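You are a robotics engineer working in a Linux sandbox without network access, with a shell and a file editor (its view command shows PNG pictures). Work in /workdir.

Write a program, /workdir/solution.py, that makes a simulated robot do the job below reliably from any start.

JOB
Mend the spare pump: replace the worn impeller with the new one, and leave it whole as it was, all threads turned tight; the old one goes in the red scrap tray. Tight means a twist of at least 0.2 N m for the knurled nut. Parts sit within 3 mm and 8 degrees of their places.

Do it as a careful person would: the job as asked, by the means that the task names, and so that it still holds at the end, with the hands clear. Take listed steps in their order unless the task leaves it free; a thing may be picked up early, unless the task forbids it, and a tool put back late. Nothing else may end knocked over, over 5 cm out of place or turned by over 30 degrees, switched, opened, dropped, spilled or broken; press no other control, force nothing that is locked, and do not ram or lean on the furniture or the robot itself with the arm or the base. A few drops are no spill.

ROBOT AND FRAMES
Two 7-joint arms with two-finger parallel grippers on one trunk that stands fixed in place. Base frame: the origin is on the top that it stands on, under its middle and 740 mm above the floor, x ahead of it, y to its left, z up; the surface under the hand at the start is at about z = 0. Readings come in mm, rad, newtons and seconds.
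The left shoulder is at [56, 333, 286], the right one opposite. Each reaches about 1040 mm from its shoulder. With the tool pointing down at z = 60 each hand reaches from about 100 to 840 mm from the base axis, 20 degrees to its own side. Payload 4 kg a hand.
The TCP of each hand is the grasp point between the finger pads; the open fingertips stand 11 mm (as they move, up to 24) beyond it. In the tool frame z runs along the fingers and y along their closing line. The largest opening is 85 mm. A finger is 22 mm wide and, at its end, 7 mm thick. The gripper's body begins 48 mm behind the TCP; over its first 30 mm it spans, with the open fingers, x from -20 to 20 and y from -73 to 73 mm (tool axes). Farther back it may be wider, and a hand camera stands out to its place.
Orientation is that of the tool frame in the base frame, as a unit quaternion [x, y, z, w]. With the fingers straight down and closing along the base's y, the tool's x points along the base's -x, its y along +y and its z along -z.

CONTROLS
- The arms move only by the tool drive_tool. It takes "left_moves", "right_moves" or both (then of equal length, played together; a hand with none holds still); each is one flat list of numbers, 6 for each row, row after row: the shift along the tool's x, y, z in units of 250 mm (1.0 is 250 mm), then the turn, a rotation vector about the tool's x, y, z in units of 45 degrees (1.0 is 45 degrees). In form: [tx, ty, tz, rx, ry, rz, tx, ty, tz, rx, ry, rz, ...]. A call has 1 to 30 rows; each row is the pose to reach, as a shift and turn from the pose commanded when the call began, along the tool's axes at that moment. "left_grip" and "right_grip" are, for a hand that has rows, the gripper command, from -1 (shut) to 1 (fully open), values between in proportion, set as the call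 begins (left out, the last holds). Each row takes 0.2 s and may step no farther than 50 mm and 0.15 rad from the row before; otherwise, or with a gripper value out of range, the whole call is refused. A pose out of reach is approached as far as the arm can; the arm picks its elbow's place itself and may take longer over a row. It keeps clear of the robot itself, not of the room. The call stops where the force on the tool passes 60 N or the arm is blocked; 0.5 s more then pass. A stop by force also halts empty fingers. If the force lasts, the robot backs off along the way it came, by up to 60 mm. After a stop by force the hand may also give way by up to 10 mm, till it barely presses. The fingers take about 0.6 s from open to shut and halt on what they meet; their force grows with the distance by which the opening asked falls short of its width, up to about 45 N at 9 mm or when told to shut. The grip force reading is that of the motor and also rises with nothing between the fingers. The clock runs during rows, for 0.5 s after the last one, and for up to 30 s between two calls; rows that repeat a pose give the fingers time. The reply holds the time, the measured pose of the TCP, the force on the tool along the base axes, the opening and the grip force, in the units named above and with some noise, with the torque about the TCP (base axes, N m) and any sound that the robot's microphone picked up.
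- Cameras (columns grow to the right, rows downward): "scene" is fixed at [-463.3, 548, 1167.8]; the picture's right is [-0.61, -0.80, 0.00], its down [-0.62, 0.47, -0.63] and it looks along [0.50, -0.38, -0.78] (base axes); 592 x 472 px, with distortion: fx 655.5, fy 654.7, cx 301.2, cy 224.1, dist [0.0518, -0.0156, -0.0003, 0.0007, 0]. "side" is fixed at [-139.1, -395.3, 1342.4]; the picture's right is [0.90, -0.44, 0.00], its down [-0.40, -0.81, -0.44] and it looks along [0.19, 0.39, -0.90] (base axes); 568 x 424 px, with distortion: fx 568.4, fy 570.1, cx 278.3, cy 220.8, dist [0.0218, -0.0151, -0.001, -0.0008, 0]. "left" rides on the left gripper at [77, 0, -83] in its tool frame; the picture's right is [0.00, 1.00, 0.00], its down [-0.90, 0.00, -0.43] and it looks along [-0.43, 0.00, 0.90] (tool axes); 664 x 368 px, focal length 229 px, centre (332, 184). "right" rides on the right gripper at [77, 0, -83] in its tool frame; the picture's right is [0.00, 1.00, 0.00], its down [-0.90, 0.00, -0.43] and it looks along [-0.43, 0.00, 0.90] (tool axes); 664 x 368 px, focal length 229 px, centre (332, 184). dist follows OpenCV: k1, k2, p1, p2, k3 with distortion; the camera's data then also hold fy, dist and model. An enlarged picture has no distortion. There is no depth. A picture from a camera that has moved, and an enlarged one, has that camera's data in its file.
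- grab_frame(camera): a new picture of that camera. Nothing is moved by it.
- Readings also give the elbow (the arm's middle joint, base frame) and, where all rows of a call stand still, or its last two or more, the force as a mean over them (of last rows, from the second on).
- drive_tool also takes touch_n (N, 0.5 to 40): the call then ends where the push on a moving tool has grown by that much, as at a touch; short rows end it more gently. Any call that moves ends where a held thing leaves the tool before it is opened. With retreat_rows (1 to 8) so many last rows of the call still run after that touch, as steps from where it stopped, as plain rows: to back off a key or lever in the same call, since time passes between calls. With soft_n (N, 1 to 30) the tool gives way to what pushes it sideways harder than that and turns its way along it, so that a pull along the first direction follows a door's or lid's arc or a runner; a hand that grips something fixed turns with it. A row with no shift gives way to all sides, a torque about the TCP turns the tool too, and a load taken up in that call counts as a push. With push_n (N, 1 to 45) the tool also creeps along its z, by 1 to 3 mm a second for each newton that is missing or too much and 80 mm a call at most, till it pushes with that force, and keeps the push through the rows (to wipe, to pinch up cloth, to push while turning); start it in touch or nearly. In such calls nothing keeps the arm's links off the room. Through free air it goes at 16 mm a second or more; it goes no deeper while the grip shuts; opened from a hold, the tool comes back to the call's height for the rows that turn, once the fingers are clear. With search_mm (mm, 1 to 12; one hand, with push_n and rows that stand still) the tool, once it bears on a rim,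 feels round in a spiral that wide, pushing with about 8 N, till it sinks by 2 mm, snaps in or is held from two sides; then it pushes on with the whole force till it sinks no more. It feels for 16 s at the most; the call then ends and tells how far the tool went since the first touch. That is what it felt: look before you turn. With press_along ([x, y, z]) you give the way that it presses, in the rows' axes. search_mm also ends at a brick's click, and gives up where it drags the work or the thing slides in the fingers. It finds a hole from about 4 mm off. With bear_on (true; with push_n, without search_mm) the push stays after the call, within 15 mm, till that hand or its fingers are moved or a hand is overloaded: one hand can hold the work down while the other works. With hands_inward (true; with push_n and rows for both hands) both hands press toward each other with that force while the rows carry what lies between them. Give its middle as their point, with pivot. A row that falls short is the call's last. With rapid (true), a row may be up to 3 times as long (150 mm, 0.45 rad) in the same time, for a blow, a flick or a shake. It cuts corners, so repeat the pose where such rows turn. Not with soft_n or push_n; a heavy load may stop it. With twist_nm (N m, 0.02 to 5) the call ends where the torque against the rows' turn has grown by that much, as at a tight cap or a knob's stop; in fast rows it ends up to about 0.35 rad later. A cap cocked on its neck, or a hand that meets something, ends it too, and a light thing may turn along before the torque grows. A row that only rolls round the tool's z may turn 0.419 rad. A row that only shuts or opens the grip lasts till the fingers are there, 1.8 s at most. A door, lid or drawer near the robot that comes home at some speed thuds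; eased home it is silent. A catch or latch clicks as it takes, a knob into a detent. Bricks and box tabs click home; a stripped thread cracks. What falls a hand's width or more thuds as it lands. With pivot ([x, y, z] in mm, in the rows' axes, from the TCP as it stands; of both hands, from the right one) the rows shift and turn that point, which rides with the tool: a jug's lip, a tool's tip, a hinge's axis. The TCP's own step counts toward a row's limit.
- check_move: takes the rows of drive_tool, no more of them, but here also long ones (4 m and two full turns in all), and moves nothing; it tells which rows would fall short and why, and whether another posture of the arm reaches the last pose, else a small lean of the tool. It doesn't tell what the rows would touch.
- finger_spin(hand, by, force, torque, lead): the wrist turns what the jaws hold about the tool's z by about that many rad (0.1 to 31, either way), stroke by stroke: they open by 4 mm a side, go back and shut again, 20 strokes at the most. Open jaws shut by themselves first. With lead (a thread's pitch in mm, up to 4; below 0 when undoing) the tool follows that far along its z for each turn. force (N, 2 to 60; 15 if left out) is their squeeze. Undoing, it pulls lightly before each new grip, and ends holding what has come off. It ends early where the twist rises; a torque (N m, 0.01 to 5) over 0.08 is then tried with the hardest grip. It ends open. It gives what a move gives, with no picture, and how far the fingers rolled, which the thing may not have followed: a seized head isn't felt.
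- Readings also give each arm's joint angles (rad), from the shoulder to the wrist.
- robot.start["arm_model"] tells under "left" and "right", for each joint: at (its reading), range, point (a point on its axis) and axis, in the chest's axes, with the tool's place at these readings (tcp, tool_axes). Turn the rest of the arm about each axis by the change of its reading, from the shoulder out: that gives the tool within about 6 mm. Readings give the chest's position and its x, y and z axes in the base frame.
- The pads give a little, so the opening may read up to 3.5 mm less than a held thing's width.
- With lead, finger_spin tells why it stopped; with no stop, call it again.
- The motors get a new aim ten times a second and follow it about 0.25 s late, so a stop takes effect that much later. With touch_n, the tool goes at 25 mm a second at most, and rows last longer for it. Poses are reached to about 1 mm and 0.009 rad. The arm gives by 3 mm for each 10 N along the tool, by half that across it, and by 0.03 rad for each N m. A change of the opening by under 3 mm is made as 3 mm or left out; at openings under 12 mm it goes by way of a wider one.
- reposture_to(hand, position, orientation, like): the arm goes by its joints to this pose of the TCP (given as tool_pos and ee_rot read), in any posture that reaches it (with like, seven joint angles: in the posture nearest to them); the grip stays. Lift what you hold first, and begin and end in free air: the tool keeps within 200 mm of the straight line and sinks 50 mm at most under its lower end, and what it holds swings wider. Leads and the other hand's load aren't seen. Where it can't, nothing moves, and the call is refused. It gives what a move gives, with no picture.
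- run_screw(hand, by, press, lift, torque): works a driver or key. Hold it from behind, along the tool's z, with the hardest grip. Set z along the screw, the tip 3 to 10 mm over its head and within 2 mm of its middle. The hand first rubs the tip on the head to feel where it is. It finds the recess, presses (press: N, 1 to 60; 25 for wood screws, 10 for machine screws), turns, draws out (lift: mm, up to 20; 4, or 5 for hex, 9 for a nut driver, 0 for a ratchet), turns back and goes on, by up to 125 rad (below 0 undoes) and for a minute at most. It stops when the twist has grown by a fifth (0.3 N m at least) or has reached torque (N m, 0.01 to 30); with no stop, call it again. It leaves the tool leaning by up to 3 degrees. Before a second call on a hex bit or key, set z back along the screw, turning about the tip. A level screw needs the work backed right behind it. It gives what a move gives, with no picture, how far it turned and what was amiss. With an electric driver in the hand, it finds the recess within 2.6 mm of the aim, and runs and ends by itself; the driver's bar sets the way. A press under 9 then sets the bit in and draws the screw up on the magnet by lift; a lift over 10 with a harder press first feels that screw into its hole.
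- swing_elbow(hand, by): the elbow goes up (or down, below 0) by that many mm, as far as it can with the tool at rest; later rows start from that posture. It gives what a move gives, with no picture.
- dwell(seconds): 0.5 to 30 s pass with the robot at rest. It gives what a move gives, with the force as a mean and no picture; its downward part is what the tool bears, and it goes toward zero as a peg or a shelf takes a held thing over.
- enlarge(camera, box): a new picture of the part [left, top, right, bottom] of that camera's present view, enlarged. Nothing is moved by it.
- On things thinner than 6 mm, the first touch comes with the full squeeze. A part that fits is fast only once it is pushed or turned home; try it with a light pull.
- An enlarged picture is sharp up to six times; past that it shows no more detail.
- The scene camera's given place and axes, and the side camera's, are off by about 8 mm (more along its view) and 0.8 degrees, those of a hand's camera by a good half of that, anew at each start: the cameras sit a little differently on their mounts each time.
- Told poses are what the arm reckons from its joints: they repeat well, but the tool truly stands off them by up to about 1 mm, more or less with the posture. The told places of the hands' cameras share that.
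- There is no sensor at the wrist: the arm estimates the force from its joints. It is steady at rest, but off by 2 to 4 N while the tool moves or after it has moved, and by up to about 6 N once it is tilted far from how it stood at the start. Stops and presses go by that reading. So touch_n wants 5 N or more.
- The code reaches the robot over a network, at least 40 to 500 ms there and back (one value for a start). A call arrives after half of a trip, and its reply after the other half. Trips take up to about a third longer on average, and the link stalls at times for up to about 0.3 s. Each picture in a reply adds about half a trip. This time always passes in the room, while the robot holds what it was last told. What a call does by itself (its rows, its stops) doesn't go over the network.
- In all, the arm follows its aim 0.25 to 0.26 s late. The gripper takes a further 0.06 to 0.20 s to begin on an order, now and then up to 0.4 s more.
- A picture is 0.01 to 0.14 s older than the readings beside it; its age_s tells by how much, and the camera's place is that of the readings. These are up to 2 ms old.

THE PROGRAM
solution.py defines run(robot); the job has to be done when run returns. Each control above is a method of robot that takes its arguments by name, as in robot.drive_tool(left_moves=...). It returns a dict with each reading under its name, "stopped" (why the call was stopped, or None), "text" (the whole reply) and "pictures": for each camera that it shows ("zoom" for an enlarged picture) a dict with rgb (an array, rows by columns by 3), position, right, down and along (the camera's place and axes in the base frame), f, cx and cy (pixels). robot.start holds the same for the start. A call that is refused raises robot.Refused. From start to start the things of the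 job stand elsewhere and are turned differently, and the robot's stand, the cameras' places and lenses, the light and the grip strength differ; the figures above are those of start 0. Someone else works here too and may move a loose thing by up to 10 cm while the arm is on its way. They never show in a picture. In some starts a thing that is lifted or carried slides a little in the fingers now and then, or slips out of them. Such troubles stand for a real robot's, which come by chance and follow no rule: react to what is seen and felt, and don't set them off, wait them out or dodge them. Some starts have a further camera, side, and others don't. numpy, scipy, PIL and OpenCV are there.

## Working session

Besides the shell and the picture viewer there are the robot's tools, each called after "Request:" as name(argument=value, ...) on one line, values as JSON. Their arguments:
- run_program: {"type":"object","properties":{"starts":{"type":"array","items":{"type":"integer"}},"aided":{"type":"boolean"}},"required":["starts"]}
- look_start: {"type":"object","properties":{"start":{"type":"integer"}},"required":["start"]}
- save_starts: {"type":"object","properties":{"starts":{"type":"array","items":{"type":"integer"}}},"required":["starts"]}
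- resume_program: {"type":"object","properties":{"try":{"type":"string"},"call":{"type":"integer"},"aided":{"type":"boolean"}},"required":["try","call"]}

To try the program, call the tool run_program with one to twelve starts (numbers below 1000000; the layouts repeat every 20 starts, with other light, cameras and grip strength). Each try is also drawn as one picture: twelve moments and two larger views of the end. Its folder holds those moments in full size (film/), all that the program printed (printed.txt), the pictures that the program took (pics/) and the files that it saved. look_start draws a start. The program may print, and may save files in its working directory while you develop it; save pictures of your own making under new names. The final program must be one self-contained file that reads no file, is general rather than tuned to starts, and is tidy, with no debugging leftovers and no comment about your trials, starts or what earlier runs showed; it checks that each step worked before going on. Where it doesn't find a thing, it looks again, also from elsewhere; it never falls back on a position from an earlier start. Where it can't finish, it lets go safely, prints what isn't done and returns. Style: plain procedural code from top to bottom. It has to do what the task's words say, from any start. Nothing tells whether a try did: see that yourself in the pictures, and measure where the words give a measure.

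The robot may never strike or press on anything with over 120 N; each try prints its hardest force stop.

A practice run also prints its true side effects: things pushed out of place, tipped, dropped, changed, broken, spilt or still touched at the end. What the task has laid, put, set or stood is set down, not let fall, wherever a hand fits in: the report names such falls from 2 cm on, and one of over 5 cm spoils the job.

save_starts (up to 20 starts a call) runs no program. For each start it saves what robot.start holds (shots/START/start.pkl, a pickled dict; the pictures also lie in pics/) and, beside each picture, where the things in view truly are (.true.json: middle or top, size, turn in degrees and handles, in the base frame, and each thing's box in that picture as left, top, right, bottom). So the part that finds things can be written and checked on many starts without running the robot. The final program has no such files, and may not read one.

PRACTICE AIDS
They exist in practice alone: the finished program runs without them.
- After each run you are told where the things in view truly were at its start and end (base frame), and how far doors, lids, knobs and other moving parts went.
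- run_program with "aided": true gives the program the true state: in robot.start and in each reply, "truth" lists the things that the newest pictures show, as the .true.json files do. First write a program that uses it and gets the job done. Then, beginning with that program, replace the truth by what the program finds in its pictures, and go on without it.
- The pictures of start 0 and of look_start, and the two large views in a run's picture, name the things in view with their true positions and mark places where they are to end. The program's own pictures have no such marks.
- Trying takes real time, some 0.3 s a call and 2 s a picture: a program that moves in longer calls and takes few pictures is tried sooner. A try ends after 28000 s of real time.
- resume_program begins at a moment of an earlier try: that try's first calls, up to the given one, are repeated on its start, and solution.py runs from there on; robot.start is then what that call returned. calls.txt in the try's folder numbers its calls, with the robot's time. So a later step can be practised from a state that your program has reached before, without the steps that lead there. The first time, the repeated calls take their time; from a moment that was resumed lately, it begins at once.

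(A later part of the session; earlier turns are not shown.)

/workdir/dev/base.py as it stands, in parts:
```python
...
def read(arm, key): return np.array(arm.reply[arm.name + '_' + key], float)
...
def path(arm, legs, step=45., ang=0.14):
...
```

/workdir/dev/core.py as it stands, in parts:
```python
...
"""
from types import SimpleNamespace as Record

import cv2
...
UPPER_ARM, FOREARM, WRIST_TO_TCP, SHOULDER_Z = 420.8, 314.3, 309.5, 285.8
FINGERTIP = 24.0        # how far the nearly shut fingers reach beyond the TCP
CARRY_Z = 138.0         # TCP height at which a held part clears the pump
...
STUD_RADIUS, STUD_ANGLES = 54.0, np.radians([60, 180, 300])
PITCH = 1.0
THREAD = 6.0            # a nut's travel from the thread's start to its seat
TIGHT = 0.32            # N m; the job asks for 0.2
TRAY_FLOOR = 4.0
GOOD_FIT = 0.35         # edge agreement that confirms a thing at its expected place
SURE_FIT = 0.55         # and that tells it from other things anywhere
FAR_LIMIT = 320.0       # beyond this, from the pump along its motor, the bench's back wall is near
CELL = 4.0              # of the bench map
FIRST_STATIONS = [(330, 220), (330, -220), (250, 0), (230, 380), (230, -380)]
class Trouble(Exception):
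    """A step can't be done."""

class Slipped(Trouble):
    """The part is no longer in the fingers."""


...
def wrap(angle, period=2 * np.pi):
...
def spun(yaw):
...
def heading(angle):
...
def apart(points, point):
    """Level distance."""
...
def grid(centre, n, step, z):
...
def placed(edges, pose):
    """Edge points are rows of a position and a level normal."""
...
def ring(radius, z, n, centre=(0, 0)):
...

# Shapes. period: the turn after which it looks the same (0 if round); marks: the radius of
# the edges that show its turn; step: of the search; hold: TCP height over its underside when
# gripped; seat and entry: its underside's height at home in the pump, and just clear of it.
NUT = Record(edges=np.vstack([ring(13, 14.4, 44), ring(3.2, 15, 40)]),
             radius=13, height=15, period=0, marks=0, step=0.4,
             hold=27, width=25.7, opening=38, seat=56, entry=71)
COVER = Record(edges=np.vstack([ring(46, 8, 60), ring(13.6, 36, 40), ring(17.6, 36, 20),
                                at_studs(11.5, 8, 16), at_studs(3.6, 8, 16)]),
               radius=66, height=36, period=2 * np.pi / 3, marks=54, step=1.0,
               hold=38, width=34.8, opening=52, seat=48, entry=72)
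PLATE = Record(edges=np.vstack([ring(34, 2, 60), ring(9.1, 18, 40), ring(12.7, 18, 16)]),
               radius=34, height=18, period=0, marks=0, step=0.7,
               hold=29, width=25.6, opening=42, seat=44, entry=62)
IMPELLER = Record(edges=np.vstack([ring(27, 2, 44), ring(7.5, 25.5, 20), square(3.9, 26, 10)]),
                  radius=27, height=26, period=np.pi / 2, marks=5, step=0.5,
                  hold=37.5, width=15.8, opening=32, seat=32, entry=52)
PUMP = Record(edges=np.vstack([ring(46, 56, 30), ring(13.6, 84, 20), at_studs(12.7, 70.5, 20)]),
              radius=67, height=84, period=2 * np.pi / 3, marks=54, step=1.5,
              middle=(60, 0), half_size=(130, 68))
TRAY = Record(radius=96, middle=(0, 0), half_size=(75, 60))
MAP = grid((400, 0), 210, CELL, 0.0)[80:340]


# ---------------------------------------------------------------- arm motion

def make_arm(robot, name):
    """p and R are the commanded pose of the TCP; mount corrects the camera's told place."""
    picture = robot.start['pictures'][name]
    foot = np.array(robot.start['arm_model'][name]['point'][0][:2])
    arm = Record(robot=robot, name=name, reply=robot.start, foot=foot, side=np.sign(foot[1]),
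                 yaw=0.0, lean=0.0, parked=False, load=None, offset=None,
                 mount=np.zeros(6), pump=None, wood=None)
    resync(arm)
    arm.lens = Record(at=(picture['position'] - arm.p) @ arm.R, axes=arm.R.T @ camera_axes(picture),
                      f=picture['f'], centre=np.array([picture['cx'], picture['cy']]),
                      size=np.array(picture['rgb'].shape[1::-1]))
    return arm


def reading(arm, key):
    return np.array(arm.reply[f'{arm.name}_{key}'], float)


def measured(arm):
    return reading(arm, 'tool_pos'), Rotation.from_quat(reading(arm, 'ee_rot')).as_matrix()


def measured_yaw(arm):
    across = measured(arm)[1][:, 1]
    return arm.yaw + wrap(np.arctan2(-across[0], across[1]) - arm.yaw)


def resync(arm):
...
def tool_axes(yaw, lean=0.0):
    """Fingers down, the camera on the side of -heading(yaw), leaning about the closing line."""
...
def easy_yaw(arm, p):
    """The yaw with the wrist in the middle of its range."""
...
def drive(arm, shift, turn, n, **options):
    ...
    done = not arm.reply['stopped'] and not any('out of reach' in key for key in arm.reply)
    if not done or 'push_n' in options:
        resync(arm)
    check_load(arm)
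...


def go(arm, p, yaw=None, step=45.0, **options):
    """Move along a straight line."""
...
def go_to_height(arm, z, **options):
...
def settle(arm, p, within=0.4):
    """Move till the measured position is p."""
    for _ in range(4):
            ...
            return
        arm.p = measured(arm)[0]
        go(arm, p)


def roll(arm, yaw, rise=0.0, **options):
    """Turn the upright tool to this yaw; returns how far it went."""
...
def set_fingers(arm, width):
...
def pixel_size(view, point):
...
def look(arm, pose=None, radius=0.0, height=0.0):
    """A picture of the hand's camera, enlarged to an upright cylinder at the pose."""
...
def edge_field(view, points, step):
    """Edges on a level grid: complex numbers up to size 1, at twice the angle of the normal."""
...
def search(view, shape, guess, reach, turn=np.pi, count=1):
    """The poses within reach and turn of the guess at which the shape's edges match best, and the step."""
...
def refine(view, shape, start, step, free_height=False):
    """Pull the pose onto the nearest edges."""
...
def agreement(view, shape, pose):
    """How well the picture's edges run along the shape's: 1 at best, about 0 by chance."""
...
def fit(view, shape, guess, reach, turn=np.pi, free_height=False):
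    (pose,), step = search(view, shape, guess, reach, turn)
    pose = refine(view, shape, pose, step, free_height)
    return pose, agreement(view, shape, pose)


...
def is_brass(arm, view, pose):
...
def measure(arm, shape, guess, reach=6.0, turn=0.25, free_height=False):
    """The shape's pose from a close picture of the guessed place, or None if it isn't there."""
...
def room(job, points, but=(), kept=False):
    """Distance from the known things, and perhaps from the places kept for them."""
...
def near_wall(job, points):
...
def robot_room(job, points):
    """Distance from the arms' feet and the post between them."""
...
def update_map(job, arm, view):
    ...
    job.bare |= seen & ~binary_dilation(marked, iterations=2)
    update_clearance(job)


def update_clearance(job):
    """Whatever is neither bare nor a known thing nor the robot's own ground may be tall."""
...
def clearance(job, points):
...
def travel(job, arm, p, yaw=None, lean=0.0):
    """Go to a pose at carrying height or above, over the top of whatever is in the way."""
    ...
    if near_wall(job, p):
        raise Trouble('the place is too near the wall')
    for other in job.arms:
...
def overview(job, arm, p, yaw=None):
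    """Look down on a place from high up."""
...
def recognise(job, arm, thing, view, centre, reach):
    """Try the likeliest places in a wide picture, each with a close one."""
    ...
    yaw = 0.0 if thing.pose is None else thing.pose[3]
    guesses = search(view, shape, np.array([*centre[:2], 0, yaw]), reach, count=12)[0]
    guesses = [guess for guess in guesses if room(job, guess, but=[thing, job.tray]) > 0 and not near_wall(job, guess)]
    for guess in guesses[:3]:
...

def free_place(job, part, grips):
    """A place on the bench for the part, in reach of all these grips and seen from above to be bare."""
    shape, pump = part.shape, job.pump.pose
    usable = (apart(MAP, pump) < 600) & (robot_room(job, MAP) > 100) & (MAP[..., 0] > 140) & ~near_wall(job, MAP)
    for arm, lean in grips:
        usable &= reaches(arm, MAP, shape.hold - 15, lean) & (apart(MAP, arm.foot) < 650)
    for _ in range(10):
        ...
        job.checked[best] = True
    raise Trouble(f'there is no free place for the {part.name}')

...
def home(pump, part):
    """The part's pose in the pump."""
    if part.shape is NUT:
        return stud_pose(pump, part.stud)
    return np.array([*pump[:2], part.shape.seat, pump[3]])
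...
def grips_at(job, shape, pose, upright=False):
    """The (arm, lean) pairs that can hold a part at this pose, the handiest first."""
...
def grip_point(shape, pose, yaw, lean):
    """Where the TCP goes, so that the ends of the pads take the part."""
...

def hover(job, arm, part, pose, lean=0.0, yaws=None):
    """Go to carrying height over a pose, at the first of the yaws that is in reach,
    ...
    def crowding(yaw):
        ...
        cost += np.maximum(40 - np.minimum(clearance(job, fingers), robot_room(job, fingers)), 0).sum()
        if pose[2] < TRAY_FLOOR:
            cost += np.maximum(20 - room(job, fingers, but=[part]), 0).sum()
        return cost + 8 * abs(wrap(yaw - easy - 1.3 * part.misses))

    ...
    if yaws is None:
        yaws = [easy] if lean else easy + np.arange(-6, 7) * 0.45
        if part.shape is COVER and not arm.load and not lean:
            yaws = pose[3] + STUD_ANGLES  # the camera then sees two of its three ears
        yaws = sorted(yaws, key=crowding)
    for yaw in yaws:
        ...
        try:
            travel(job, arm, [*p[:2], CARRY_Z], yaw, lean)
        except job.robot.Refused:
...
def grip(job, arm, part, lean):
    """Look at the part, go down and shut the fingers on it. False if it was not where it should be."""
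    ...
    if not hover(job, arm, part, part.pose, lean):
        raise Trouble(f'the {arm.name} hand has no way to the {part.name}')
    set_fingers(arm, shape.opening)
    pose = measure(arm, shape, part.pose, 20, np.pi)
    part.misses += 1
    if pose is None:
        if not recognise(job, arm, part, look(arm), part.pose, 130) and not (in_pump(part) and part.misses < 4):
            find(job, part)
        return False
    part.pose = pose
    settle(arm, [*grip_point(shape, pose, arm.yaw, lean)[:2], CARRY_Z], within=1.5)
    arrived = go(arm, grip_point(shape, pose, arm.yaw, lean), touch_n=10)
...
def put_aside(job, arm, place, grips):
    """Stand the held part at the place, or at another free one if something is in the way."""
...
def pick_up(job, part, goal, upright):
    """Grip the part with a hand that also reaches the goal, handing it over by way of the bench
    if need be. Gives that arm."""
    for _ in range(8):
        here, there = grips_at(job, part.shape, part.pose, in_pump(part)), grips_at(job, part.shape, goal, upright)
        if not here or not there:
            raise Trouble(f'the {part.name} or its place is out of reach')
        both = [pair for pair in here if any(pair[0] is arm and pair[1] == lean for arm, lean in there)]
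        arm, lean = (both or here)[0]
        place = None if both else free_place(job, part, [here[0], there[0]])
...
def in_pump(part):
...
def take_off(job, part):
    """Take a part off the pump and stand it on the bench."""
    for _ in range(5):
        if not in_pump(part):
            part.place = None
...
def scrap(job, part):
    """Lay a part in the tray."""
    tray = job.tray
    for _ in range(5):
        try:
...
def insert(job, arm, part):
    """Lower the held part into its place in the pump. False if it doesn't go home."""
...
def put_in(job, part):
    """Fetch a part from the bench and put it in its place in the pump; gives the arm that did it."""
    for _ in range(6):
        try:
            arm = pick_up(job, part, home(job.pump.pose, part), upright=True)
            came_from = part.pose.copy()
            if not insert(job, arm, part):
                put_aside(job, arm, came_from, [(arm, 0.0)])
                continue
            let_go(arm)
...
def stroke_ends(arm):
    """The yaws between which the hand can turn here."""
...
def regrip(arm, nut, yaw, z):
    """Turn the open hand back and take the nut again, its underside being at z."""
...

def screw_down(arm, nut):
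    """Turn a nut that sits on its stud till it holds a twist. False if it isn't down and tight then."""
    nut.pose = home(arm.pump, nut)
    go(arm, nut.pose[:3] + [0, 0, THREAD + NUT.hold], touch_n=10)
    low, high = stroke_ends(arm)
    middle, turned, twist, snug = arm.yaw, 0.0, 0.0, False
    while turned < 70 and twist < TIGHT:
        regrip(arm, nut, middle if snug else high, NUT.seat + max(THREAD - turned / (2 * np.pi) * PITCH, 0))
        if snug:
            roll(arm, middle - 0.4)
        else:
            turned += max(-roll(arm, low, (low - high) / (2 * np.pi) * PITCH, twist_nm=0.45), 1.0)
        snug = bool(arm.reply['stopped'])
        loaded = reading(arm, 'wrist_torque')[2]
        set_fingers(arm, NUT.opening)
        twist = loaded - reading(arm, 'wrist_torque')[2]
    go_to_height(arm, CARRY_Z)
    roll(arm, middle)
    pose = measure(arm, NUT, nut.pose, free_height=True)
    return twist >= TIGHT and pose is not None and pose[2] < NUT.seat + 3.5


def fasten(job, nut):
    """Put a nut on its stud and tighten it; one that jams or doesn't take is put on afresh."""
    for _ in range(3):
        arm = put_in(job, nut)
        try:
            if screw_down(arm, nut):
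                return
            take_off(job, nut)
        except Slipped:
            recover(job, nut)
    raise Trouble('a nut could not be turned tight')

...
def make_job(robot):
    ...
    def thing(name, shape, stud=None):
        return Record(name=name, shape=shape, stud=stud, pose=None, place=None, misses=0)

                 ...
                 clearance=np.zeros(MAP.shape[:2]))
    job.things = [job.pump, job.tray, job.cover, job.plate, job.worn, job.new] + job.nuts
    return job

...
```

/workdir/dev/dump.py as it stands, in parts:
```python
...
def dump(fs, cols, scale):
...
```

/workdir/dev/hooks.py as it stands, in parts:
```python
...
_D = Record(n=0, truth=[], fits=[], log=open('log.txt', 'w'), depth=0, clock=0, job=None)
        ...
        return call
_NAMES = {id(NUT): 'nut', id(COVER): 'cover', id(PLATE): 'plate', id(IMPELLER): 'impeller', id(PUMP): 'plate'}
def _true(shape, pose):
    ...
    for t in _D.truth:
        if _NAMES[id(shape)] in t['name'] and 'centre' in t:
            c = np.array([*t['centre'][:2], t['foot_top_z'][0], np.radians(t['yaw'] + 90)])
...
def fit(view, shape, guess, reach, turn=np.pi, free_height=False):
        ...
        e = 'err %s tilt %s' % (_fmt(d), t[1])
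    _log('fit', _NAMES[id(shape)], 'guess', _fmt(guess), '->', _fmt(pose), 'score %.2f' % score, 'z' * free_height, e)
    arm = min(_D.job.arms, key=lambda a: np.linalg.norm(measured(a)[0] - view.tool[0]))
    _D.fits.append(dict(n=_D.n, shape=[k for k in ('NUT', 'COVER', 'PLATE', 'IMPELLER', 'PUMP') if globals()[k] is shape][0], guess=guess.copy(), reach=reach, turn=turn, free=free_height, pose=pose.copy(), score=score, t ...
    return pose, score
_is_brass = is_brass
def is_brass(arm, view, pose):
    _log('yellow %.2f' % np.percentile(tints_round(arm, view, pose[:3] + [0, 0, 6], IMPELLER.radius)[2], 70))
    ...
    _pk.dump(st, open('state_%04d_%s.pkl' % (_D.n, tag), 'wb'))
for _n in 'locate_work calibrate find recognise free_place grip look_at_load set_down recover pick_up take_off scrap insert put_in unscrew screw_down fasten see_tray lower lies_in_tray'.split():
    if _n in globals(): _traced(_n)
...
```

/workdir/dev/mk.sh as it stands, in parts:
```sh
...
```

```bash
cd /workdir && cat dev/replay.py | head -50; python3 - <<'E'
import pickle,numpy as np
f=pickle.load(open('runs/018_start53/fits.pkl','rb'))
print([(x['n'],round(float(x['tool'][0][2])),x['held']) for x in f if x['truth'] and x['truth'][1] and abs(x['truth'][1])>5][:20])
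E
```

```text
import sys, glob, json, pickle, os; sys.path.insert(0,'/workdir/dev')
import core; from core import *
from vis import show
np.set_printoptions(precision=1, suppress=True, linewidth=200)
def rundir(r): return r if os.path.isdir(r) else glob.glob('/workdir/runs/'+r)[0]
def picture(run, n):
    d=rundir(run)
    calls=[int(l.split()[0]) for l in open(d+'/calls.txt') if l.split()[-1]=='enlarge' or 'enlarge' in l]
    files=sorted(glob.glob(d+'/pics/*_zoom.png'),key=lambda f:int(os.path.basename(f).split('_')[0]))
    calls=calls[-len(files):]
    if int(os.path.basename(d.rstrip('/')).split('_')[0])<=16: n-=sum(int(l.split()[0])<n for l in open(d+'/log.txt') if 'REFUSED' in l)
    n=max(c for c in calls if c<=n)
    b=files[calls.index(n)][:-4]
    j=json.load(open(b+'.json')); j['rgb']=cv2.imread(b+'.png')[...,::-1].copy()
    return j
def view_of(run, f): return make_view(picture(run,f['n']), f['mount'], f['tool'], f['opening'])
def fits(run): return pickle.load(open(rundir(run)+'/fits.pkl','rb'))
def overlay(v, shape, poses, text='', gamma=.7):
    im=(255*(v.rgb/255.)**gamma).astype(np.uint8).copy()
    for pose,c in zip(poses,((0,255,0),(255,0,255))):
        E=placed(shape.edges,pose)[:,:3]
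        for p,ok in zip(project(v,E)-.5,visible(v,E)):
            if np.abs(p).max()<5000: cv2.circle(im,tuple(np.round(p*16).astype(int)),20 if ok else 8,c if ok else (255,0,0),-1,cv2.LINE_AA,4)
    cv2.putText(im,text,(3,16),0,.55,(0,255,255),2); return im
if __name__=='__main__':
    if os.path.exists('/workdir/view/s.png'): os.remove('/workdir/view/s.png')
    ims=[]
    for a in sys.argv[1:]:
        run,ns=a.split(':'); F=fits(run)
        for n in map(int,ns.split(',')):
            fs=[f for f in F if f['n']==n]
            if not fs:
                im=picture(run,n)['rgb']; cv2.putText(im,'%s %d'%(run,n),(3,16),0,.55,(0,255,255),2); ims.append(im); continue
            f=fs[0]; ims.append(overlay(view_of(run,f),getattr(core,f['shape']),[f['pose']],'%s %d %.2f'%(run,n,f['score'])))
    show(ims,3,'/workdir/view/s.png')
[(291, 345, False), (712, 138, False), (714, 138, False), (718, 138, False), (720, 27, False), (731, 138, True), (733, 100, True), (733, 100, True), (743, 138, False)]
```

```bash
cd /workdir && cat > dev/t_nutgeo.py <<'E'
from replay import *
F=fits('018_start53'); ims=[]
for n in (720,718):
    f=[x for x in F if x['n']==n][0]; v=view_of('018_start53',f)
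    sh=Record(edges=np.vstack([ring(13,9.3,40),ring(6.75,15,24),ring(3.7,15,16),ring(13,0.5,20)]))
    pose=np.array([*f['truth'][0][:2],0,0]); 
    (p,),st=search(v,Record(edges=sh.edges[:80],radius=13,period=0,marks=0,step=.3),pose,4); print(p,pose)
    ims.append(overlay(v,sh,[p],gamma=.6))
f=[x for x in F if x['shape']=='NUT' and x['truth'][1]==0 and x['tool'][0][2]<30][0]; v=view_of('018_start53',f); ims.append(overlay(v,NUT,[f['pose']],gamma=.6))
f=[x for x in F if x['shape']=='PUMP'][0]; v=view_of('018_start53',f); ims.append(overlay(v,PUMP,[f['pose']],gamma=.6))
show(ims,2,'/workdir/view/s.png')
E
cd dev && python3 t_nutgeo.py
```

```text
[275.5 507.3   0.    0. ] [274. 507.   0.   0.]
[275.2 508.5   0.    0. ] [274. 507.   0.   0.]
```

View /workdir/view/s.png

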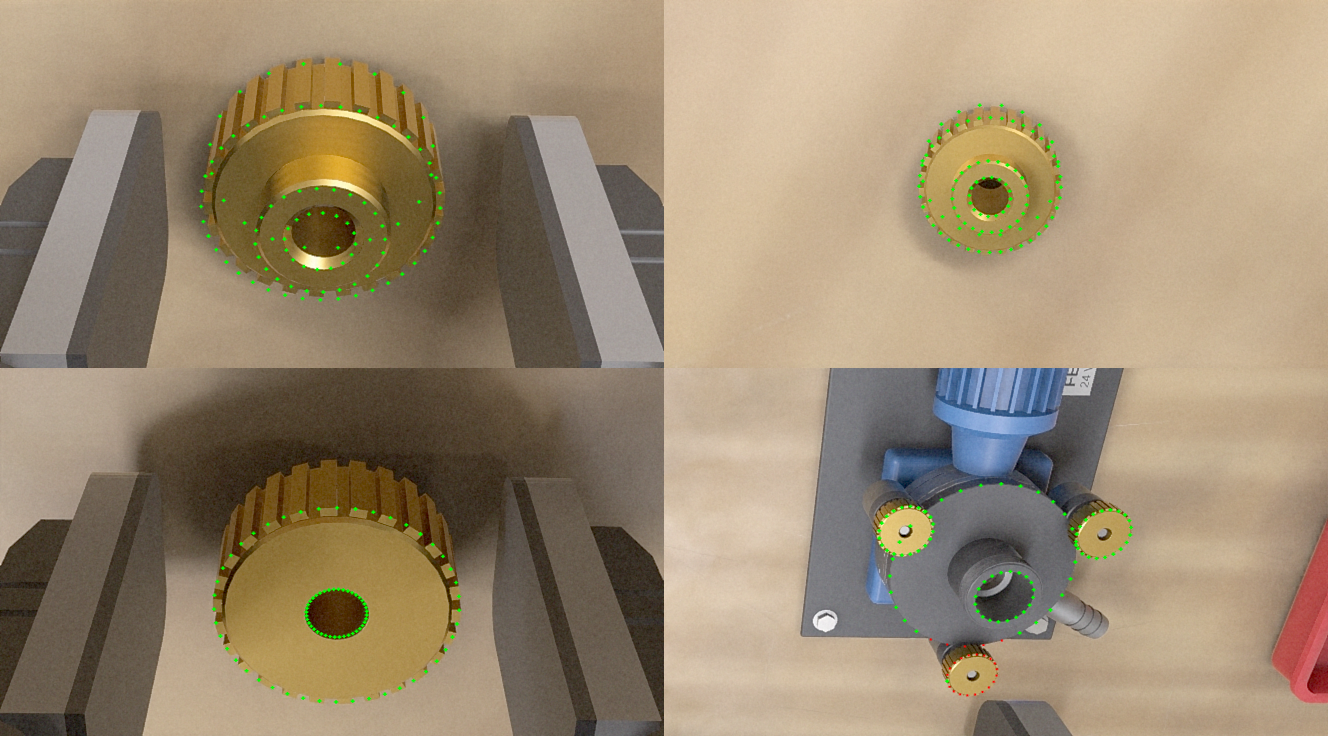

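```bash
cd /workdir && cat > dev/showmap2.py <<'E'
import sys,pickle,glob,os; sys.path.insert(0,'/workdir/dev')
from core import *
from vis import show
ims=[]
for r in sys.argv[1:]:
    st=pickle.load(open(sorted(glob.glob('/workdir/runs/%s/state_*'%r))[0],'rb'))
    im=np.dstack([np.clip(st['clearance']*1.5,0,200)]*3).astype(np.uint8); im[st['clearance']==0]=(120,0,0)
    im=np.ascontiguousarray(im[::-1,::-1])
    def px(p): c=(np.array(p[:2])-MAP[0,0,:2])/CELL; return (int(im.shape[1]-1-c[1]),int(im.shape[0]-1-c[0]))
    for p,q,rad in zip(st['poses'],st['places'],(67,75,66,34,27,27,13,13,13)):
        cv2.circle(im,px(p),int(rad/CELL),(0,90,255),1)
        if q is not None: cv2.circle(im,px(q),int(rad/CELL),(0,255,0),1)
    for f in ((60,330),(60,-330),(0,0)): cv2.circle(im,px(f),14,(255,255,0),1)
    cv2.putText(im,r[-7:],(3,16),0,.5,(0,255,255),1); ims.append(im)
H=np.vstack([np.hstack(ims[i:i+3]) for i in range(0,len(ims),3)])
cv2.imwrite('/workdir/view/s.png',H[...,::-1])
E
python3 dev/showmap2.py 018_start{53,40,41,42,49,52}
```

```text
(no output)
```

View /workdir/view/s.png

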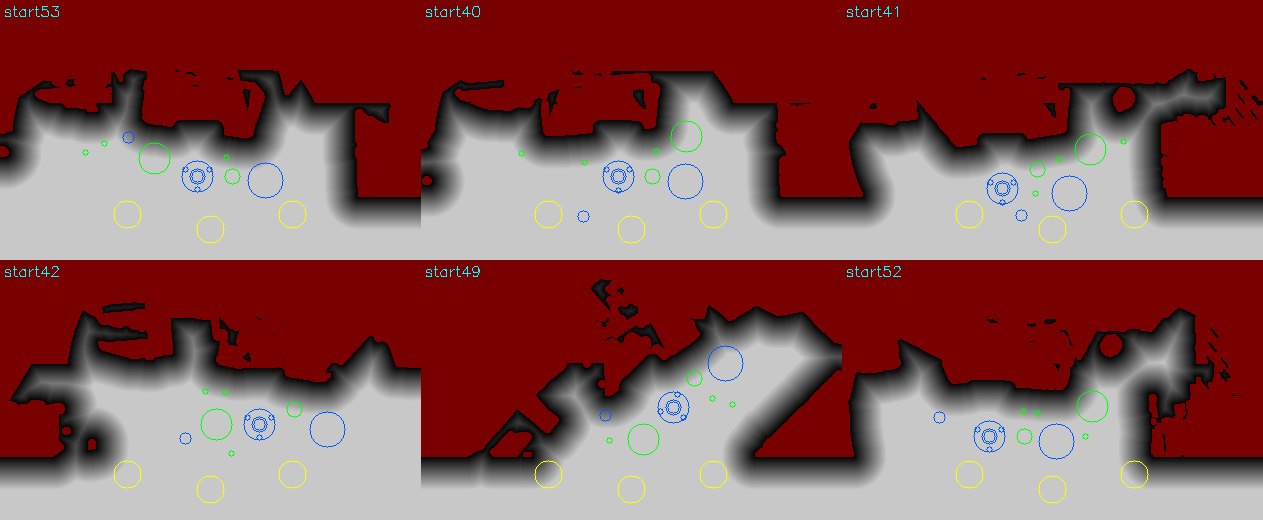

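```bash
cd /workdir && cp dev/core.py dev/core_v3.py
diff dev/core.py dev/core_v3.py && grep -n "^def \|^class " dev/core.py | wc -l
```

```text
105
```

```bash
cd /workdir && cat > dev/edit1.py <<'E'
import re
s=open('dev/core.py').read()
def rep(a,b,n=1):
    global s
    assert s.count(a)>=1 and (n==0 or s.count(a)==n),(s.count(a),a)
    s=s.replace(a,b)
def func(name,new):
    global s
    m=re.search(r'^def %s\(.*?(?=^(def |# -----|class )|\Z)'%name,s,re.S|re.M); assert m,name
    s=s[:m.start()]+(new.strip('\n')+'\n\n\n' if new else '')+s[m.end():]

rep("from types import SimpleNamespace as Record\n","from functools import cache\nfrom types import SimpleNamespace as Record\n")
rep('''class Slipped(Trouble):
    """The part is no longer in the fingers."""''','''class Lost(Trouble):
    """A part has slipped out of the fingers or is not where it should be."""''')
rep('Slipped','Lost',0)
rep("TIGHT = 0.32            # N m; the job asks for 0.2\n","TIGHT = 0.25            # N m; the job asks for 0.2\nTIP_LEAN, MOST_LEAN = -0.2, 1.28    # a tipped part is gripped at the first and set down at up to the second\n")
func('square','''
def line(start, end, z, n):
    along = np.subtract(end, start) / apart(end, start)
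    return np.c_[np.linspace(start, end, n), np.broadcast_to(z, n), np.tile([along[1], -along[0], 0], (n, 1))]


def square(half, z, n):
    side = line((half, -0.75 * half), (half, 0.75 * half), z, n)
    return np.vstack([placed(side, [0, 0, 0, k * np.pi / 2]) for k in range(4)])


def arch(x, radius, n):
    """The top of a ring that stands upright across x, its middle at a nut's radius above the ground."""
    y = np.linspace(-0.75, 0.75, n) * radius
    return line((x, y[0]), (x, y[-1]), NUT.radius + np.sqrt(radius ** 2 - y ** 2), n)
''')
rep('''# gripped; seat and entry: its underside's height at home in the pump, and just clear of it.
NUT = Record(edges=np.vstack([ring(13, 14.4, 44), ring(3.2, 15, 40)]),
             radius=13, height=15, period=0, marks=0, step=0.4,''','''# gripped; seat and entry: its underside's height at home in the pump, and just clear of it.
NUT = Record(edges=np.vstack([ring(13, 14.4, 44), ring(3.2, 15, 40)]),
             radius=13, height=15, period=0, marks=0, step=0.4, tilt=0,''')
rep("marks=54, step=1.0,","marks=54, step=1.0, tilt=0,")
rep("marks=0, step=0.7,","marks=0, step=0.7, tilt=0,")
rep("marks=5, step=0.5,","marks=5, step=0.5, tilt=0,")
rep('''MAP = grid((400, 0), 210, CELL, 0.0)[80:340]
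''','''MAP = grid((400, 0), 210, CELL, 0.0)[80:340]


def changed(shape, **fields):
    return Record(**{**vars(shape), **fields})


def tipped(shape, tilt, foot):
    """The shape tipped toward its x on an edge of the radius foot. The point to grip is over its pose."""
    turn, grasp = Rotation.from_euler('y', tilt).as_matrix(), shape.height - 6
    height = foot * np.sin(tilt) + grasp * np.cos(tilt)
    points, normals = shape.edges[:, :3], shape.edges[:, 3:]
    round_axis = (points * normals).sum(1) > apart(points, (0, 0)) - 0.01
    points = (points[round_axis] - [0, 0, grasp]) @ turn.T + [0, 0, height]
    normals = np.cross(np.cross([0, 0, 1], normals[round_axis]) @ turn.T, [0, 0, 1])
    return changed(shape, edges=np.c_[points, normals / np.linalg.norm(normals, axis=1, keepdims=True)], tilt=tilt,
                   radius=apart(points, (0, 0)).max(), height=points[:, 2].max(), hold=height + 17,
                   period=2 * np.pi, marks=9)


def attitudes(shape):
    """The ways in which a part may lie after a fall, upright first."""
    if shape is not NUT:
        return [shape] + [tipped(shape, tilt, min(shape.radius, 50)) for tilt in (0.2, 0.4, 0.6)]
    sides = [line((x0, side * y), (x1, side * y), NUT.radius, n)
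             for side in (-1, 1) for x0, x1, y, n in ((-4, 4, 13, 8), (-9.5, -5.5, 6.6, 6))]
    on_rim = np.vstack(sides + [arch(4.4, 13, 22), arch(-4.4, 13, 22), arch(-10, 6.6, 14)])
    overturned = np.vstack([ring(13, 9.3, 32), ring(6.6, 15, 34), ring(3.2, 15, 16)])
    return [NUT, tipped(NUT, 0.72, 6.6),
            changed(NUT, edges=on_rim, tilt=np.pi / 2, radius=14, height=26, hold=30, period=2 * np.pi, marks=11),
            changed(NUT, edges=overturned, tilt=np.pi, hold=25)]
''')
rep("    if not done or 'push_n' in options:\n","    if not done or 'push_n' in options or np.linalg.norm(measured(arm)[0] - arm.p) > 3:\n")
rep('''        arm.p = measured(arm)[0]
        go(arm, p)
''','''        arm.p = measured(arm)[0]
        if not go(arm, p, touch_n=10):
            return
''')
rep('''    """Move till the measured position is p."""''','''    """Move till the measured position is p, or something is touched."""''')
func('search','''
def search(views, shapes, guess, reach, turn=np.pi, heights=(0,), count=1):
    """Where, within reach and turn of the guess and at these heights over it, the edges of the
    shapes match best. Gives (shape, pose) pairs, the likeliest first, and the step of the search."""
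    step = max(shapes[0].step, pixel_size(views[0], guess), reach / 150)
    n, margin = int(reach / step) + 1, int(max(shape.radius for shape in shapes) / step) + 2

    @cache
    def field(layer):
        points = grid(guess, n + margin, step, guess[2] + layer * step)
        return sum(edge_field(view, points, step) for view in views)

    matches = []
    for shape, height in product(shapes, heights):
        span = min(turn, shape.period / 2)
        yaws = guess[3] + np.linspace(-span, span, 2 * int(np.ceil(span * shape.marks / step / 1.3)) + 1)
        scores = np.zeros((len(yaws), 2 * n + 1, 2 * n + 1), np.float32)
        for score, yaw in zip(scores, yaws):
            edges = placed(shape.edges, [0, 0, height, yaw])
            cells = np.round(edges[:, :3] / step).astype(int) + [margin, margin, 0]
            normals = ((edges[:, 3] - 1j * edges[:, 4]) ** 2 / len(edges)).astype(np.complex64)
            for (i, j, layer), normal in zip(cells, normals):
                score += (field(layer)[i:i + 2 * n + 1, j:j + 2 * n + 1] * normal).real
        best, places = scores.max(0), grid(guess, n, step, guess[2] + height)
        for _ in range(count):
            i, j = np.unravel_index(best.argmax(), best.shape)
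            matches.append((best[i, j], shape, np.array([*places[i, j], yaws[scores[:, i, j].argmax()]])))
            best[apart(places, places[i, j]) < shape.radius] = -np.inf
    return [match[1:] for match in sorted(matches, key=lambda match: -match[0])], step
''')
rep("from functools import cache\n","from functools import cache\nfrom itertools import product\n")
rep('''    (pose,), step = search(view, shape, guess, reach, turn)
    pose = refine(view, shape, pose, step, free_height)''','''    matches, step = search([view], [shape], guess, reach, turn)
    pose = refine(view, shape, matches[0][1], step, free_height)''')
rep('''    guesses = search(view, shape, np.array([*centre[:2], 0, yaw]), reach, count=12)[0]
    guesses = [guess for guess in guesses if room''','''    matches = search([view], [shape], np.array([*centre[:2], 0, yaw]), reach, count=12)[0]
    guesses = [guess for _, guess in matches if room''')
func('find','''
def stations(job, thing):
    """Places to look at: a thing's last place, then all over the bench, the nearest first."""
    if job.pump.pose is None:
        return FIRST_STATIONS
    places = [job.pump.pose[:2] + (spun(job.pump.pose[3]) @ [x, y, 0])[:2]
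              for x in (100, -120, 300) for y in (240, -240, 0, 480, -480)]
    if thing.pose is None:
        return places
    return [thing.pose[:2].copy()] + sorted(places, key=lambda place: apart(place, thing.pose))


def find(job, thing):
    """Look for the pump, the tray or the new impeller from above."""
    for turn, p in product((0.0, 2.0), stations(job, thing)):
        arm = min(job.arms, key=lambda a: abs(apart(p, a.foot) - 400) + 150 * a.parked)
        try:
            view = overview(job, arm, p, easy_yaw(arm, p) + turn)
        except (job.robot.Refused, Barred):
            continue
        if recognise(job, arm, thing, look(arm, [*p, 0, 0], 170), p, 150) or recognise(job, arm, thing, view, p, 350):
            return
    raise Trouble(f'the {thing.name} is nowhere to be seen')


def is_other_part(job, part, shape, pose):
    """Whether a match lies within another part, or is that part's top."""
    for other in job.parts:
        gap, over = apart(pose, other.pose), pose[2] - other.pose[2]
        if other is not part and (gap < 10 and abs(over + shape.height - other.shape.height) < 8
                                  or gap < other.shape.radius and -shape.height < over < other.shape.edges[0, 2] - 4):
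            return True
    return False


def inspect(job, part, p, reach, heights):
    """Look round a place from three sides. Gives the score, attitude and pose of the best match for the part."""
    arm = min(job.arms, key=lambda a: abs(apart(p, a.foot) - 400) + 150 * a.parked + 1000 * (a.pump is None))
    guess, views, best = np.array([*p[:2], 0, part.pose[3]]), [], (0.0, None, None)
    for yaw in easy_yaw(arm, p) + np.array([0, 2.1, -2.1]):
        try:
            overview(job, arm, guess[:2] - 40 * heading(yaw), yaw)
        except (job.robot.Refused, Barred):
            continue
        views.append(look(arm, guess, 1.15 * reach + part.shape.radius, max(heights)))
    if not views:
        return best
    matches, step = search(views, part.attitudes, guess, reach, heights=heights, count=5)
    for shape, pose in [match for match in matches if not is_other_part(job, part, *match)][:8]:
        poses = [refine(view, shape, pose, step) for view in views]
        score = np.mean([agreement(view, shape, pose) for view, pose in zip(views, poses)])
        pose = np.mean(poses, axis=0)
        if score > best[0] and (part is not job.new or any(is_brass(arm, view, pose) for view in views)):
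            best = score, shape, pose
    return best


def locate(job, part):
    """Find a part that has fallen or was moved, however it lies, on the bench or on the pump."""
    places = [(p, 125, [0]) for p in stations(job, part)]
    near = apart(part.pose, job.pump.pose) < 200
    places.insert(1 if near else 5, (job.pump.pose, 75, np.arange(4, 73, 4)))
    job.checked[:] = False
    best = (0.0, None, None)
    for count, place in enumerate(places):
        best = max(best, inspect(job, part, *place), key=lambda match: match[0])
        if best[0] > LOST_FIT and (count or not near):
            break
    if best[0] < GOOD_FIT:
        raise Trouble(f'the {part.name} is nowhere to be seen')
    part.shape, part.pose = best[1:]
    update_clearance(job)
''')
rep('''class Lost(Trouble):''','''class Barred(Trouble):
    """The hand has no room at a place."""


class Lost(Trouble):''')
rep("raise Trouble('the place is too near the wall')","raise Barred('the place is too near the wall')")
rep("FAR_LIMIT = 320.0 ","LOST_FIT = 0.45         # the same from three sides\nFAR_LIMIT = 320.0 ")
rep('''def free_place(job, part, grips):''','''def free_place(job, part, grips, allowed=True):''')
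rep("& (MAP[..., 0] > 140) & ~near_wall(job, MAP)\n","& (MAP[..., 0] > 140) & ~near_wall(job, MAP)\n    usable &= allowed\n")
# hover
rep('''        if pose[2] < TRAY_FLOOR:
            cost += np.maximum(20 - room(job, fingers, but=[part]), 0).sum()
''','''        if pose[2] < 25:
            cost += np.maximum(20 - room(job, fingers, but=[part, job.tray]), 0).sum()
        if part.shape is not NUT and not arm.load:  # so that it can go back turned as it was
            cost += 100 * (abs(wrap(yaw - pose[3] + job.pump.pose[3] - easy_yaw(arm, job.pump.pose))) > 2.4)
''')
rep('''        yaws = [easy] if lean else easy + np.arange(-6, 7) * 0.45
        if part.shape is COVER and not arm.load and not lean:
            yaws = pose[3] + STUD_ANGLES  # the camera then sees two of its three ears
''','''        yaws = easy + np.arange(-6, 7) * 0.45
        if part.shape.tilt:
            yaws = [pose[3] + np.pi] if part.shape.period else yaws
        elif lean:
            yaws = [easy]
        elif part.shape is COVER and not arm.load:
            yaws = pose[3] + STUD_ANGLES  # the camera then sees two of its three ears
''')
rep("""        raise Trouble(f'the {arm.name} hand has no way to the {part.name}')""","""        raise Barred(f'the {arm.name} hand has no way to the {part.name}')""")
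rep('''    pose = measure(arm, shape, part.pose, 20, np.pi)
    part.misses += 1
    if pose is None:
        if not recognise(job, arm, part, look(arm), part.pose, 130) and not (in_pump(part) and part.misses < 4):
            find(job, part)
        return False
''','''    pose = measure(arm, shape, part.pose, 20, 0.4 if shape.tilt else np.pi)
    part.misses += 1
    if pose is None:
        if in_pump(part) and part.misses % 3:
            return False
        raise Lost(f'the {part.name} is not where it was')
''')
func('recover','''
def lane_room(job, part, arm, points, yaw, lean):
    """The room for a hand that leans this far over the points; none where the wrist can't be."""
    back = np.array([*heading(yaw), 0])
    wrist = points + back * (WRIST_TO_TCP + FINGERTIP) * np.sin(lean)
    distance = apart(wrist, arm.foot)
    handy = (distance > 240) & (distance < 620) & ((wrist[..., :2] - arm.foot) @ heading(yaw) < 0.2 * distance)
    lane = points[..., None, :] + np.arange(60, 360 if lean > 0.6 else 61, 50)[:, None] * back
    return handy * np.min([clearance(job, lane), room(job, lane, but=[part]), robot_room(job, lane)], axis=(0, -1))


def turn_up(job, part):
    """Grip a tipped part across its tilt and stand it on the bench, by up to a quarter turn nearer to upright."""
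    lean, yaws = min(TIP_LEAN + part.shape.tilt, MOST_LEAN), np.arange(16) * np.pi / 8
    for arm in [arm for arm, _ in grips_at(job, part.shape, part.pose, upright=True)]:
        lanes = np.max([lane_room(job, part, arm, MAP, yaw, lean) for yaw in yaws], axis=0)
        try:
            place = free_place(job, part, [(arm, 0.0)], lanes > 55)
            if not grip(job, arm, part, TIP_LEAN):
                return
        except Barred:
            continue
        travel(job, arm, [*place[:2], CARRY_Z], max(yaws, key=lambda yaw: lane_room(job, part, arm, place[:3], yaw, lean)))
        arm.lean = lean
        behind = place[:3] - 19 * tool_axes(arm.yaw, lean)[:, 2]
        if go(arm, behind + [0, 0, 100], touch_n=20) and go(arm, behind + [0, 0, part.shape.height + 5], touch_n=12):
            go(arm, behind, step=2.0, touch_n=7)
        part.pose = place
        set_fingers(arm, part.shape.opening)
        go_to_height(arm, CARRY_Z)
        arm.lean = 0.0
        go(arm, arm.p)
        return
    raise Trouble(f'the {part.name} lies tipped where no hand can turn it up')


def recover(job, part):
    """Find a lost part again and stand it upright."""
    for _ in range(7):
        for arm in job.arms:
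            if not arm.parked:
                set_fingers(arm, part.shape.opening)
        locate(job, part)
        if not part.shape.tilt:
            return
        with suppress(Lost):
            turn_up(job, part)
    raise Trouble(f'the {part.name} could not be stood upright')
''')
rep("from functools import cache\n","from contextlib import suppress\nfrom functools import cache\n")
rep("raise Trouble(f'there is no free place for the {part.name}')","raise Barred(f'there is no free place for the {part.name}')")
rep('''    for _ in range(5):
        if not in_pump(part):''','''    for _ in range(9):
        if not in_pump(part):''')
rep("                if part.shape is NUT:\n                    unscrew","                if part.shape is NUT and apart(part.pose, home(arm.pump, part)) < 5:\n                    unscrew")
rep('''    tray = job.tray
    for _ in range(5):''','''    tray = job.tray
    for _ in range(8):''')
rep('''    for _ in range(6):
        try:
            arm = pick_up(job, part, home(job.pump.pose, part), upright=True)
            came_from = part.pose.copy()
            if not insert(job, arm, part):
                put_aside(job, arm, came_from, [(arm, 0.0)])
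''','''    for _ in range(8):
        try:
            arm = pick_up(job, part, home(job.pump.pose, part), upright=True)
            if not insert(job, arm, part):
                put_aside(job, arm, free_place(job, part, [(arm, 0.0)]), [(arm, 0.0)])
''')
func('screw_down','''
def screw_down(arm, nut):
    """Turn a nut down its thread, then on till it meets the twist with three fresh grips in a row.
    False if it isn't down and tight then."""
    nut.pose = home(arm.pump, nut)
    settle(arm, np.array([*nut.pose[:2], CARRY_Z]), within=1.5)
    if not go(arm, nut.pose[:3] + [0, 0, THREAD + NUT.hold], touch_n=10):
        return False
    low, high = stroke_ends(arm)
    whole, turned, firm = 2 * np.pi * THREAD / PITCH, 0.0, 0
    for _ in range(40):
        seated = turned > whole
        start, end = (low + high) / 2 + np.array([0.7, -0.5]) if seated else (high, low)
        regrip(arm, nut, start, NUT.seat + THREAD * max(1 - turned / whole, 0))
        turned -= roll(arm, end, (end - start) / whole * THREAD, twist_nm=TIGHT if seated else 0.45)
        firm = firm + 1 if seated and arm.reply['stopped'] else 0
        if firm:  # a stop backs off a little
            roll(arm, arm.yaw - 0.35)
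        set_fingers(arm, NUT.opening)
        if firm == 3 or turned > whole + 20:
            break
    go_to_height(arm, CARRY_Z)
    pose = measure(arm, NUT, nut.pose, free_height=True)
    return firm == 3 and pose is not None and pose[2] < NUT.seat + 3.5
''')
rep('''            if screw_down(arm, nut):
                return
            take_off(job, nut)
        except Lost:
            recover(job, nut)
''','''            if screw_down(arm, nut):
                return
        except Lost:
            recover(job, nut)
        take_off(job, nut)
''')
rep("stud=stud, pose=None, place=None, misses=0)","stud=stud, pose=None, place=None, misses=0)")
rep('''    job.things = [job.pump, job.tray, job.cover, job.plate, job.worn, job.new] + job.nuts
''','''    job.parts = [job.cover, job.plate, job.worn, job.new] + job.nuts
    job.things = [job.pump, job.tray] + job.parts
    for part in job.parts:
        part.attitudes = attitudes(part.shape)
''')
open('dev/core.py','w').write(s)
E
python3 dev/edit1.py && python3 - <<'E'
import sys; sys.path.insert(0,'/workdir/dev')
from core import *
for sh in (NUT,COVER,PLATE,IMPELLER):
    print([(len(a.edges),round(a.tilt,2),round(float(a.radius),1),round(float(a.height),1),round(float(a.hold),1)) for a in attitudes(sh)])
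E
dev/L 018_start40 400 432 170 | grep -i "refus\|check\|> insert\|> grip\|offset" | head
```

```text
[(84, 0, 13.0, 15.0, 27.0), (84, 0.72, 14.1, 23.7, 28.1), (86, 1.57, 14.0, 26.0, 30.0), (82, 3.14, 13.0, 15.0, 25.0)]
[(216, 0, 66.0, 36.0, 38.0), (122, 0.2, 68.6, 48.7, 56.3), (122, 0.4, 68.9, 59.5, 64.1), (122, 0.6, 66.5, 71.8, 70.0)]
[(116, 0, 34.0, 18.0, 29.0), (116, 0.2, 35.3, 26.9, 35.5), (116, 0.4, 35.4, 34.8, 41.3), (116, 0.6, 35.4, 41.2, 46.1)]
[(104, 0, 27.0, 26.0, 37.5), (64, 0.2, 30.0, 31.8, 42.0), (64, 0.4, 31.9, 36.9, 45.9), (64, 0.6, 32.4, 40.5, 48.8)]
 400 782.0 offset [-0.1 -0.0 -38.3 -59.9]
 406 790.1 > grip right knurled nut 0.0
 414 803.4 > insert right knurled nut
 418 806.4 offset [0.4 -0.2 -27.7 -38.9]
 420 808.7 offset [0.2 -0.1 -27.7 -38.9]
```

```bash
cd /workdir && cat > dev/ed.py <<'E'
import re
class Ed:
    def __init__(s,p='/workdir/dev/core.py'): s.p=p; s.s=open(p).read()
    def rep(s,a,b,n=1):
        assert s.s.count(a)>=1 and (n==0 or s.s.count(a)==n),(s.s.count(a),a)
        s.s=s.s.replace(a,b)
    def func(s,name,new):
        m=re.search(r'^def %s\(.*?(?=^(def |# -----|class )|\Z)'%name,s.s,re.S|re.M); assert m,name
        s.s=s.s[:m.start()]+(new.strip('\n')+'\n\n\n' if new else '')+s.s[m.end():]
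    def save(s): open(s.p,'w').write(s.s.rstrip('\n')+'\n')
E
cat > dev/edit2.py <<'E'
from ed import Ed
e=Ed(); rep=e.rep
rep('''# Shapes. period: the turn after which it looks the same (0 if round); marks: the radius of
# the edges that show its turn; step: of the search; hold: TCP height over its underside when
# gripped; seat and entry: its underside's height at home in the pump, and just clear of it.''',
'''# Shapes. deck: the height of its wide portion; period: the turn after which it looks the same
# (0 if round); marks: the radius of the edges that show its turn; step: of the search; hold: TCP
# height over its underside when gripped; seat and entry: its underside's height at home in the
# pump, and just clear of it.''')
rep("radius=13, height=15, period=0","radius=13, height=15, deck=15, period=0")
rep("radius=66, height=36, period","radius=66, height=36, deck=8, period")
rep("radius=34, height=18, period","radius=34, height=18, deck=2, period")
rep("radius=27, height=26, period","radius=27, height=26, deck=2, period")
e.func('is_other_part','''
def is_other_part(job, part, shape, pose):
    """Whether a match lies within another part, or is the top of one with a like neck."""
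    for other in job.parts:
        gap, over = apart(pose, other.pose), pose[2] - other.pose[2]
        within = gap < other.shape.radius and -shape.height < over < other.shape.deck - 4
        alike = abs(shape.width - other.shape.width) < 3 and abs(over + shape.height - other.shape.height) < 15
        if other is not part and (within or alike and gap < 12):
            return True
    return False
''')
rep('''        if score > best[0] and (part is not job.new or any(is_brass(arm, view, pose) for view in views)):
            best = score, shape, pose
''','''        if part.attitudes[0] is IMPELLER and any(is_brass(arm, view, pose) for view in views) != (part is job.new):
            continue
        best = max(best, (score, shape, pose), key=lambda match: match[0])
''')
rep('''def hover(job, arm, part, pose''','''def carry_height(shape, pose):
    return max(CARRY_Z, pose[2] + shape.hold + 45)


def hover(job, arm, part, pose''')
rep("travel(job, arm, [*p[:2], CARRY_Z], yaw, lean)","travel(job, arm, [*p[:2], carry_height(part.shape, pose)], yaw, lean)")
rep("settle(arm, [*grip_point(shape, pose, arm.yaw, lean)[:2], CARRY_Z], within=1.5)","settle(arm, [*grip_point(shape, pose, arm.yaw, lean)[:2], carry_height(shape, pose)], within=1.5)")
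rep('''        set_fingers(arm, shape.opening)
    go_to_height(arm, CARRY_Z)
    return False
''','''        set_fingers(arm, shape.opening)
    go_to_height(arm, carry_height(shape, part.pose))
    return False
''')
rep('''        travel(job, arm, [*place[:2], CARRY_Z], max(yaws, key=lambda yaw: lane_room(job, part, arm, place[:3], yaw, lean)))
''','''        go_to_height(arm, carry_height(part.shape, part.pose))
        travel(job, arm, [*place[:2], arm.p[2]],
               max(yaws, key=lambda yaw: lane_room(job, part, arm, place[:3], yaw, lean)))
''')
e.save()
h=Ed('/workdir/dev/hooks.py'); rep=h.rep
rep("_NAMES = {id(NUT): 'nut', id(COVER): 'cover', id(PLATE): 'plate', id(IMPELLER): 'impeller', id(PUMP): 'plate'}",
    "def _nm(shape): return {56: 'nut', 48: 'cover', 44: 'plate', 32: 'impeller', 0: 'pump'}[getattr(shape, 'seat', 0)]")
rep("if _NAMES[id(shape)] in t['name']","if _nm(shape).replace('pump', 'plate') in t['name']")
rep("_log('fit', _NAMES[id(shape)], ","_log('fit', _nm(shape) + ('/%.1f' % shape.tilt if getattr(shape, 'tilt', 0) else ''), ")
rep("shape=[k for k in ('NUT', 'COVER', 'PLATE', 'IMPELLER', 'PUMP') if globals()[k] is shape][0],","shape=_nm(shape).upper(), model=shape,")
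rep("lower lies_in_tray'","lower lies_in_tray locate turn_up'")
rep("_is_brass = is_brass\n","""_inspect, _search = inspect, search
def search(views, shapes, guess, reach, turn=np.pi, heights=(0,), count=1):
    if len(shapes) > 1: _D.last = dict(views=[{k: v for k, v in vars(w).items() if k != 'tone'} for w in views], guess=guess, reach=reach, heights=heights)
    return _search(views, shapes, guess, reach, turn, heights, count)
def inspect(job, part, p, reach, heights):
    import time; t0 = time.process_time(); _D.last = None
    r = _inspect(job, part, p, reach, heights)
    t = r[1] and _true(part.attitudes[0], r[2])
    _log('inspect', part.name, np.array(p[:2]), len(heights), '-> %.2f' % r[0], r[1] and '%.1f' % r[1].tilt, _fmt(r[2]), 'true', t and _fmt(t[0]), t and t[1], '%.0fs' % (time.process_time() - t0))
    if _D.last: _pk.dump(dict(_D.last, part=[i for i, q in enumerate(job.parts) if q is part][0], poses=[q.pose for q in job.parts], pump=job.pump.pose, truth=_D.truth, wood=[a.wood for a in job.arms]), open('insp_%04d.pkl' % _D.n, 'wb'))
    return r
def _load(path, robot):
    st = _pk.load(open(path, 'rb')); global make_arm
    def make_arm(robot, name):
        a = Record(**[x for x in st['arms'] if x['name'] == name][0]); a.robot = robot; a.load = None; a.reply = robot.start
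        resync(a); a.parked = a.p[2] > 460; a.lean = 0.0
        return a
    job = _make_job(robot); job.bare, job.clearance, job.checked = st['bare'], st['clearance'], st['checked']
    for t, p, q in zip(job.things, st['poses'], st['places']): t.pose, t.place = p, q
    _D.job = job; return job
_is_brass = is_brass
""")
h.save()
r=Ed('/workdir/dev/replay.py'); r.rep("getattr(core,f['shape'])","f.get('model') or getattr(core,f['shape'])"); r.save()
E
cd dev && python3 edit2.py && cd .. && cat > dev/x_rec.py <<'E'
def make_job(robot): return _load('/workdir/runs/018_start53/state_0219_take_off.pkl', robot)
def mend(job, to_do):
    part = job.nuts[2]; part.pose = np.array([*job.arms[0].p[:2], 0, 0]); part.place = None
    recover(job, part)
E
dev/mk.sh dev/x_rec.py
```

```text
(no output)
```

Request:
resume_program(try="018_start53", call=285, aided=true)

```text
start 53: the program ran to its end; ended at 746 s after 14 calls; force stops 0; side effects: none; picture: runs/021_start53/film.png
truly, at the start (base frame, mm): new impeller middle [357.0, 330.0, 13.0], turned 176.0 degrees; wear plate middle [210.0, 50.0, 53.0], turned -90.0 degrees; pump cover middle [200.0, 50.0, 66.0], turned -90.0 degrees; knurled nut middle [237.0, 3.0, 63.0], turned -90.0 degrees; knurled nut middle [237.0, 97.0, 63.0], turned -90.0 degrees; knurled nut middle [156.0, 50.0, 63.0], turned -90.0 degrees; worn impeller middle [210.0, 50.0, 45.0], turned -90.0 degrees; red scrap tray top [190.0, -220.0, 4.0], turned -90.0 degrees; leaflet middle [502.0, 42.0, 133.0], turned -98.0 degrees; scrap tray middle [190.0, -220.0, 15.0], turned -90.0 degrees; parts box middle [560.0, 490.0, 58.0], turned -85.0 degrees
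truly, at the end (base frame, mm): new impeller middle [357.0, 330.0, 13.0], turned 176.0 degrees; wear plate middle [210.0, 50.0, 53.0], turned -90.0 degrees; pump cover middle [200.0, 50.0, 66.0], turned -90.0 degrees; knurled nut middle [274.0, 507.0, 8.0], turned 16.0 degrees; knurled nut middle [346.0, 423.0, 8.0], turned 165.0 degrees; knurled nut middle [286.0, -63.0, 8.0], turned 27.0 degrees; worn impeller middle [210.0, 50.0, 45.0], turned -90.0 degrees; red scrap tray top [190.0, -220.0, 4.0], turned -90.0 degrees
Not done: open the pump; scrap the worn impeller; put in the new impeller; put back the wear plate and the cover; tighten the nuts
calls 14 clock 745.6
```

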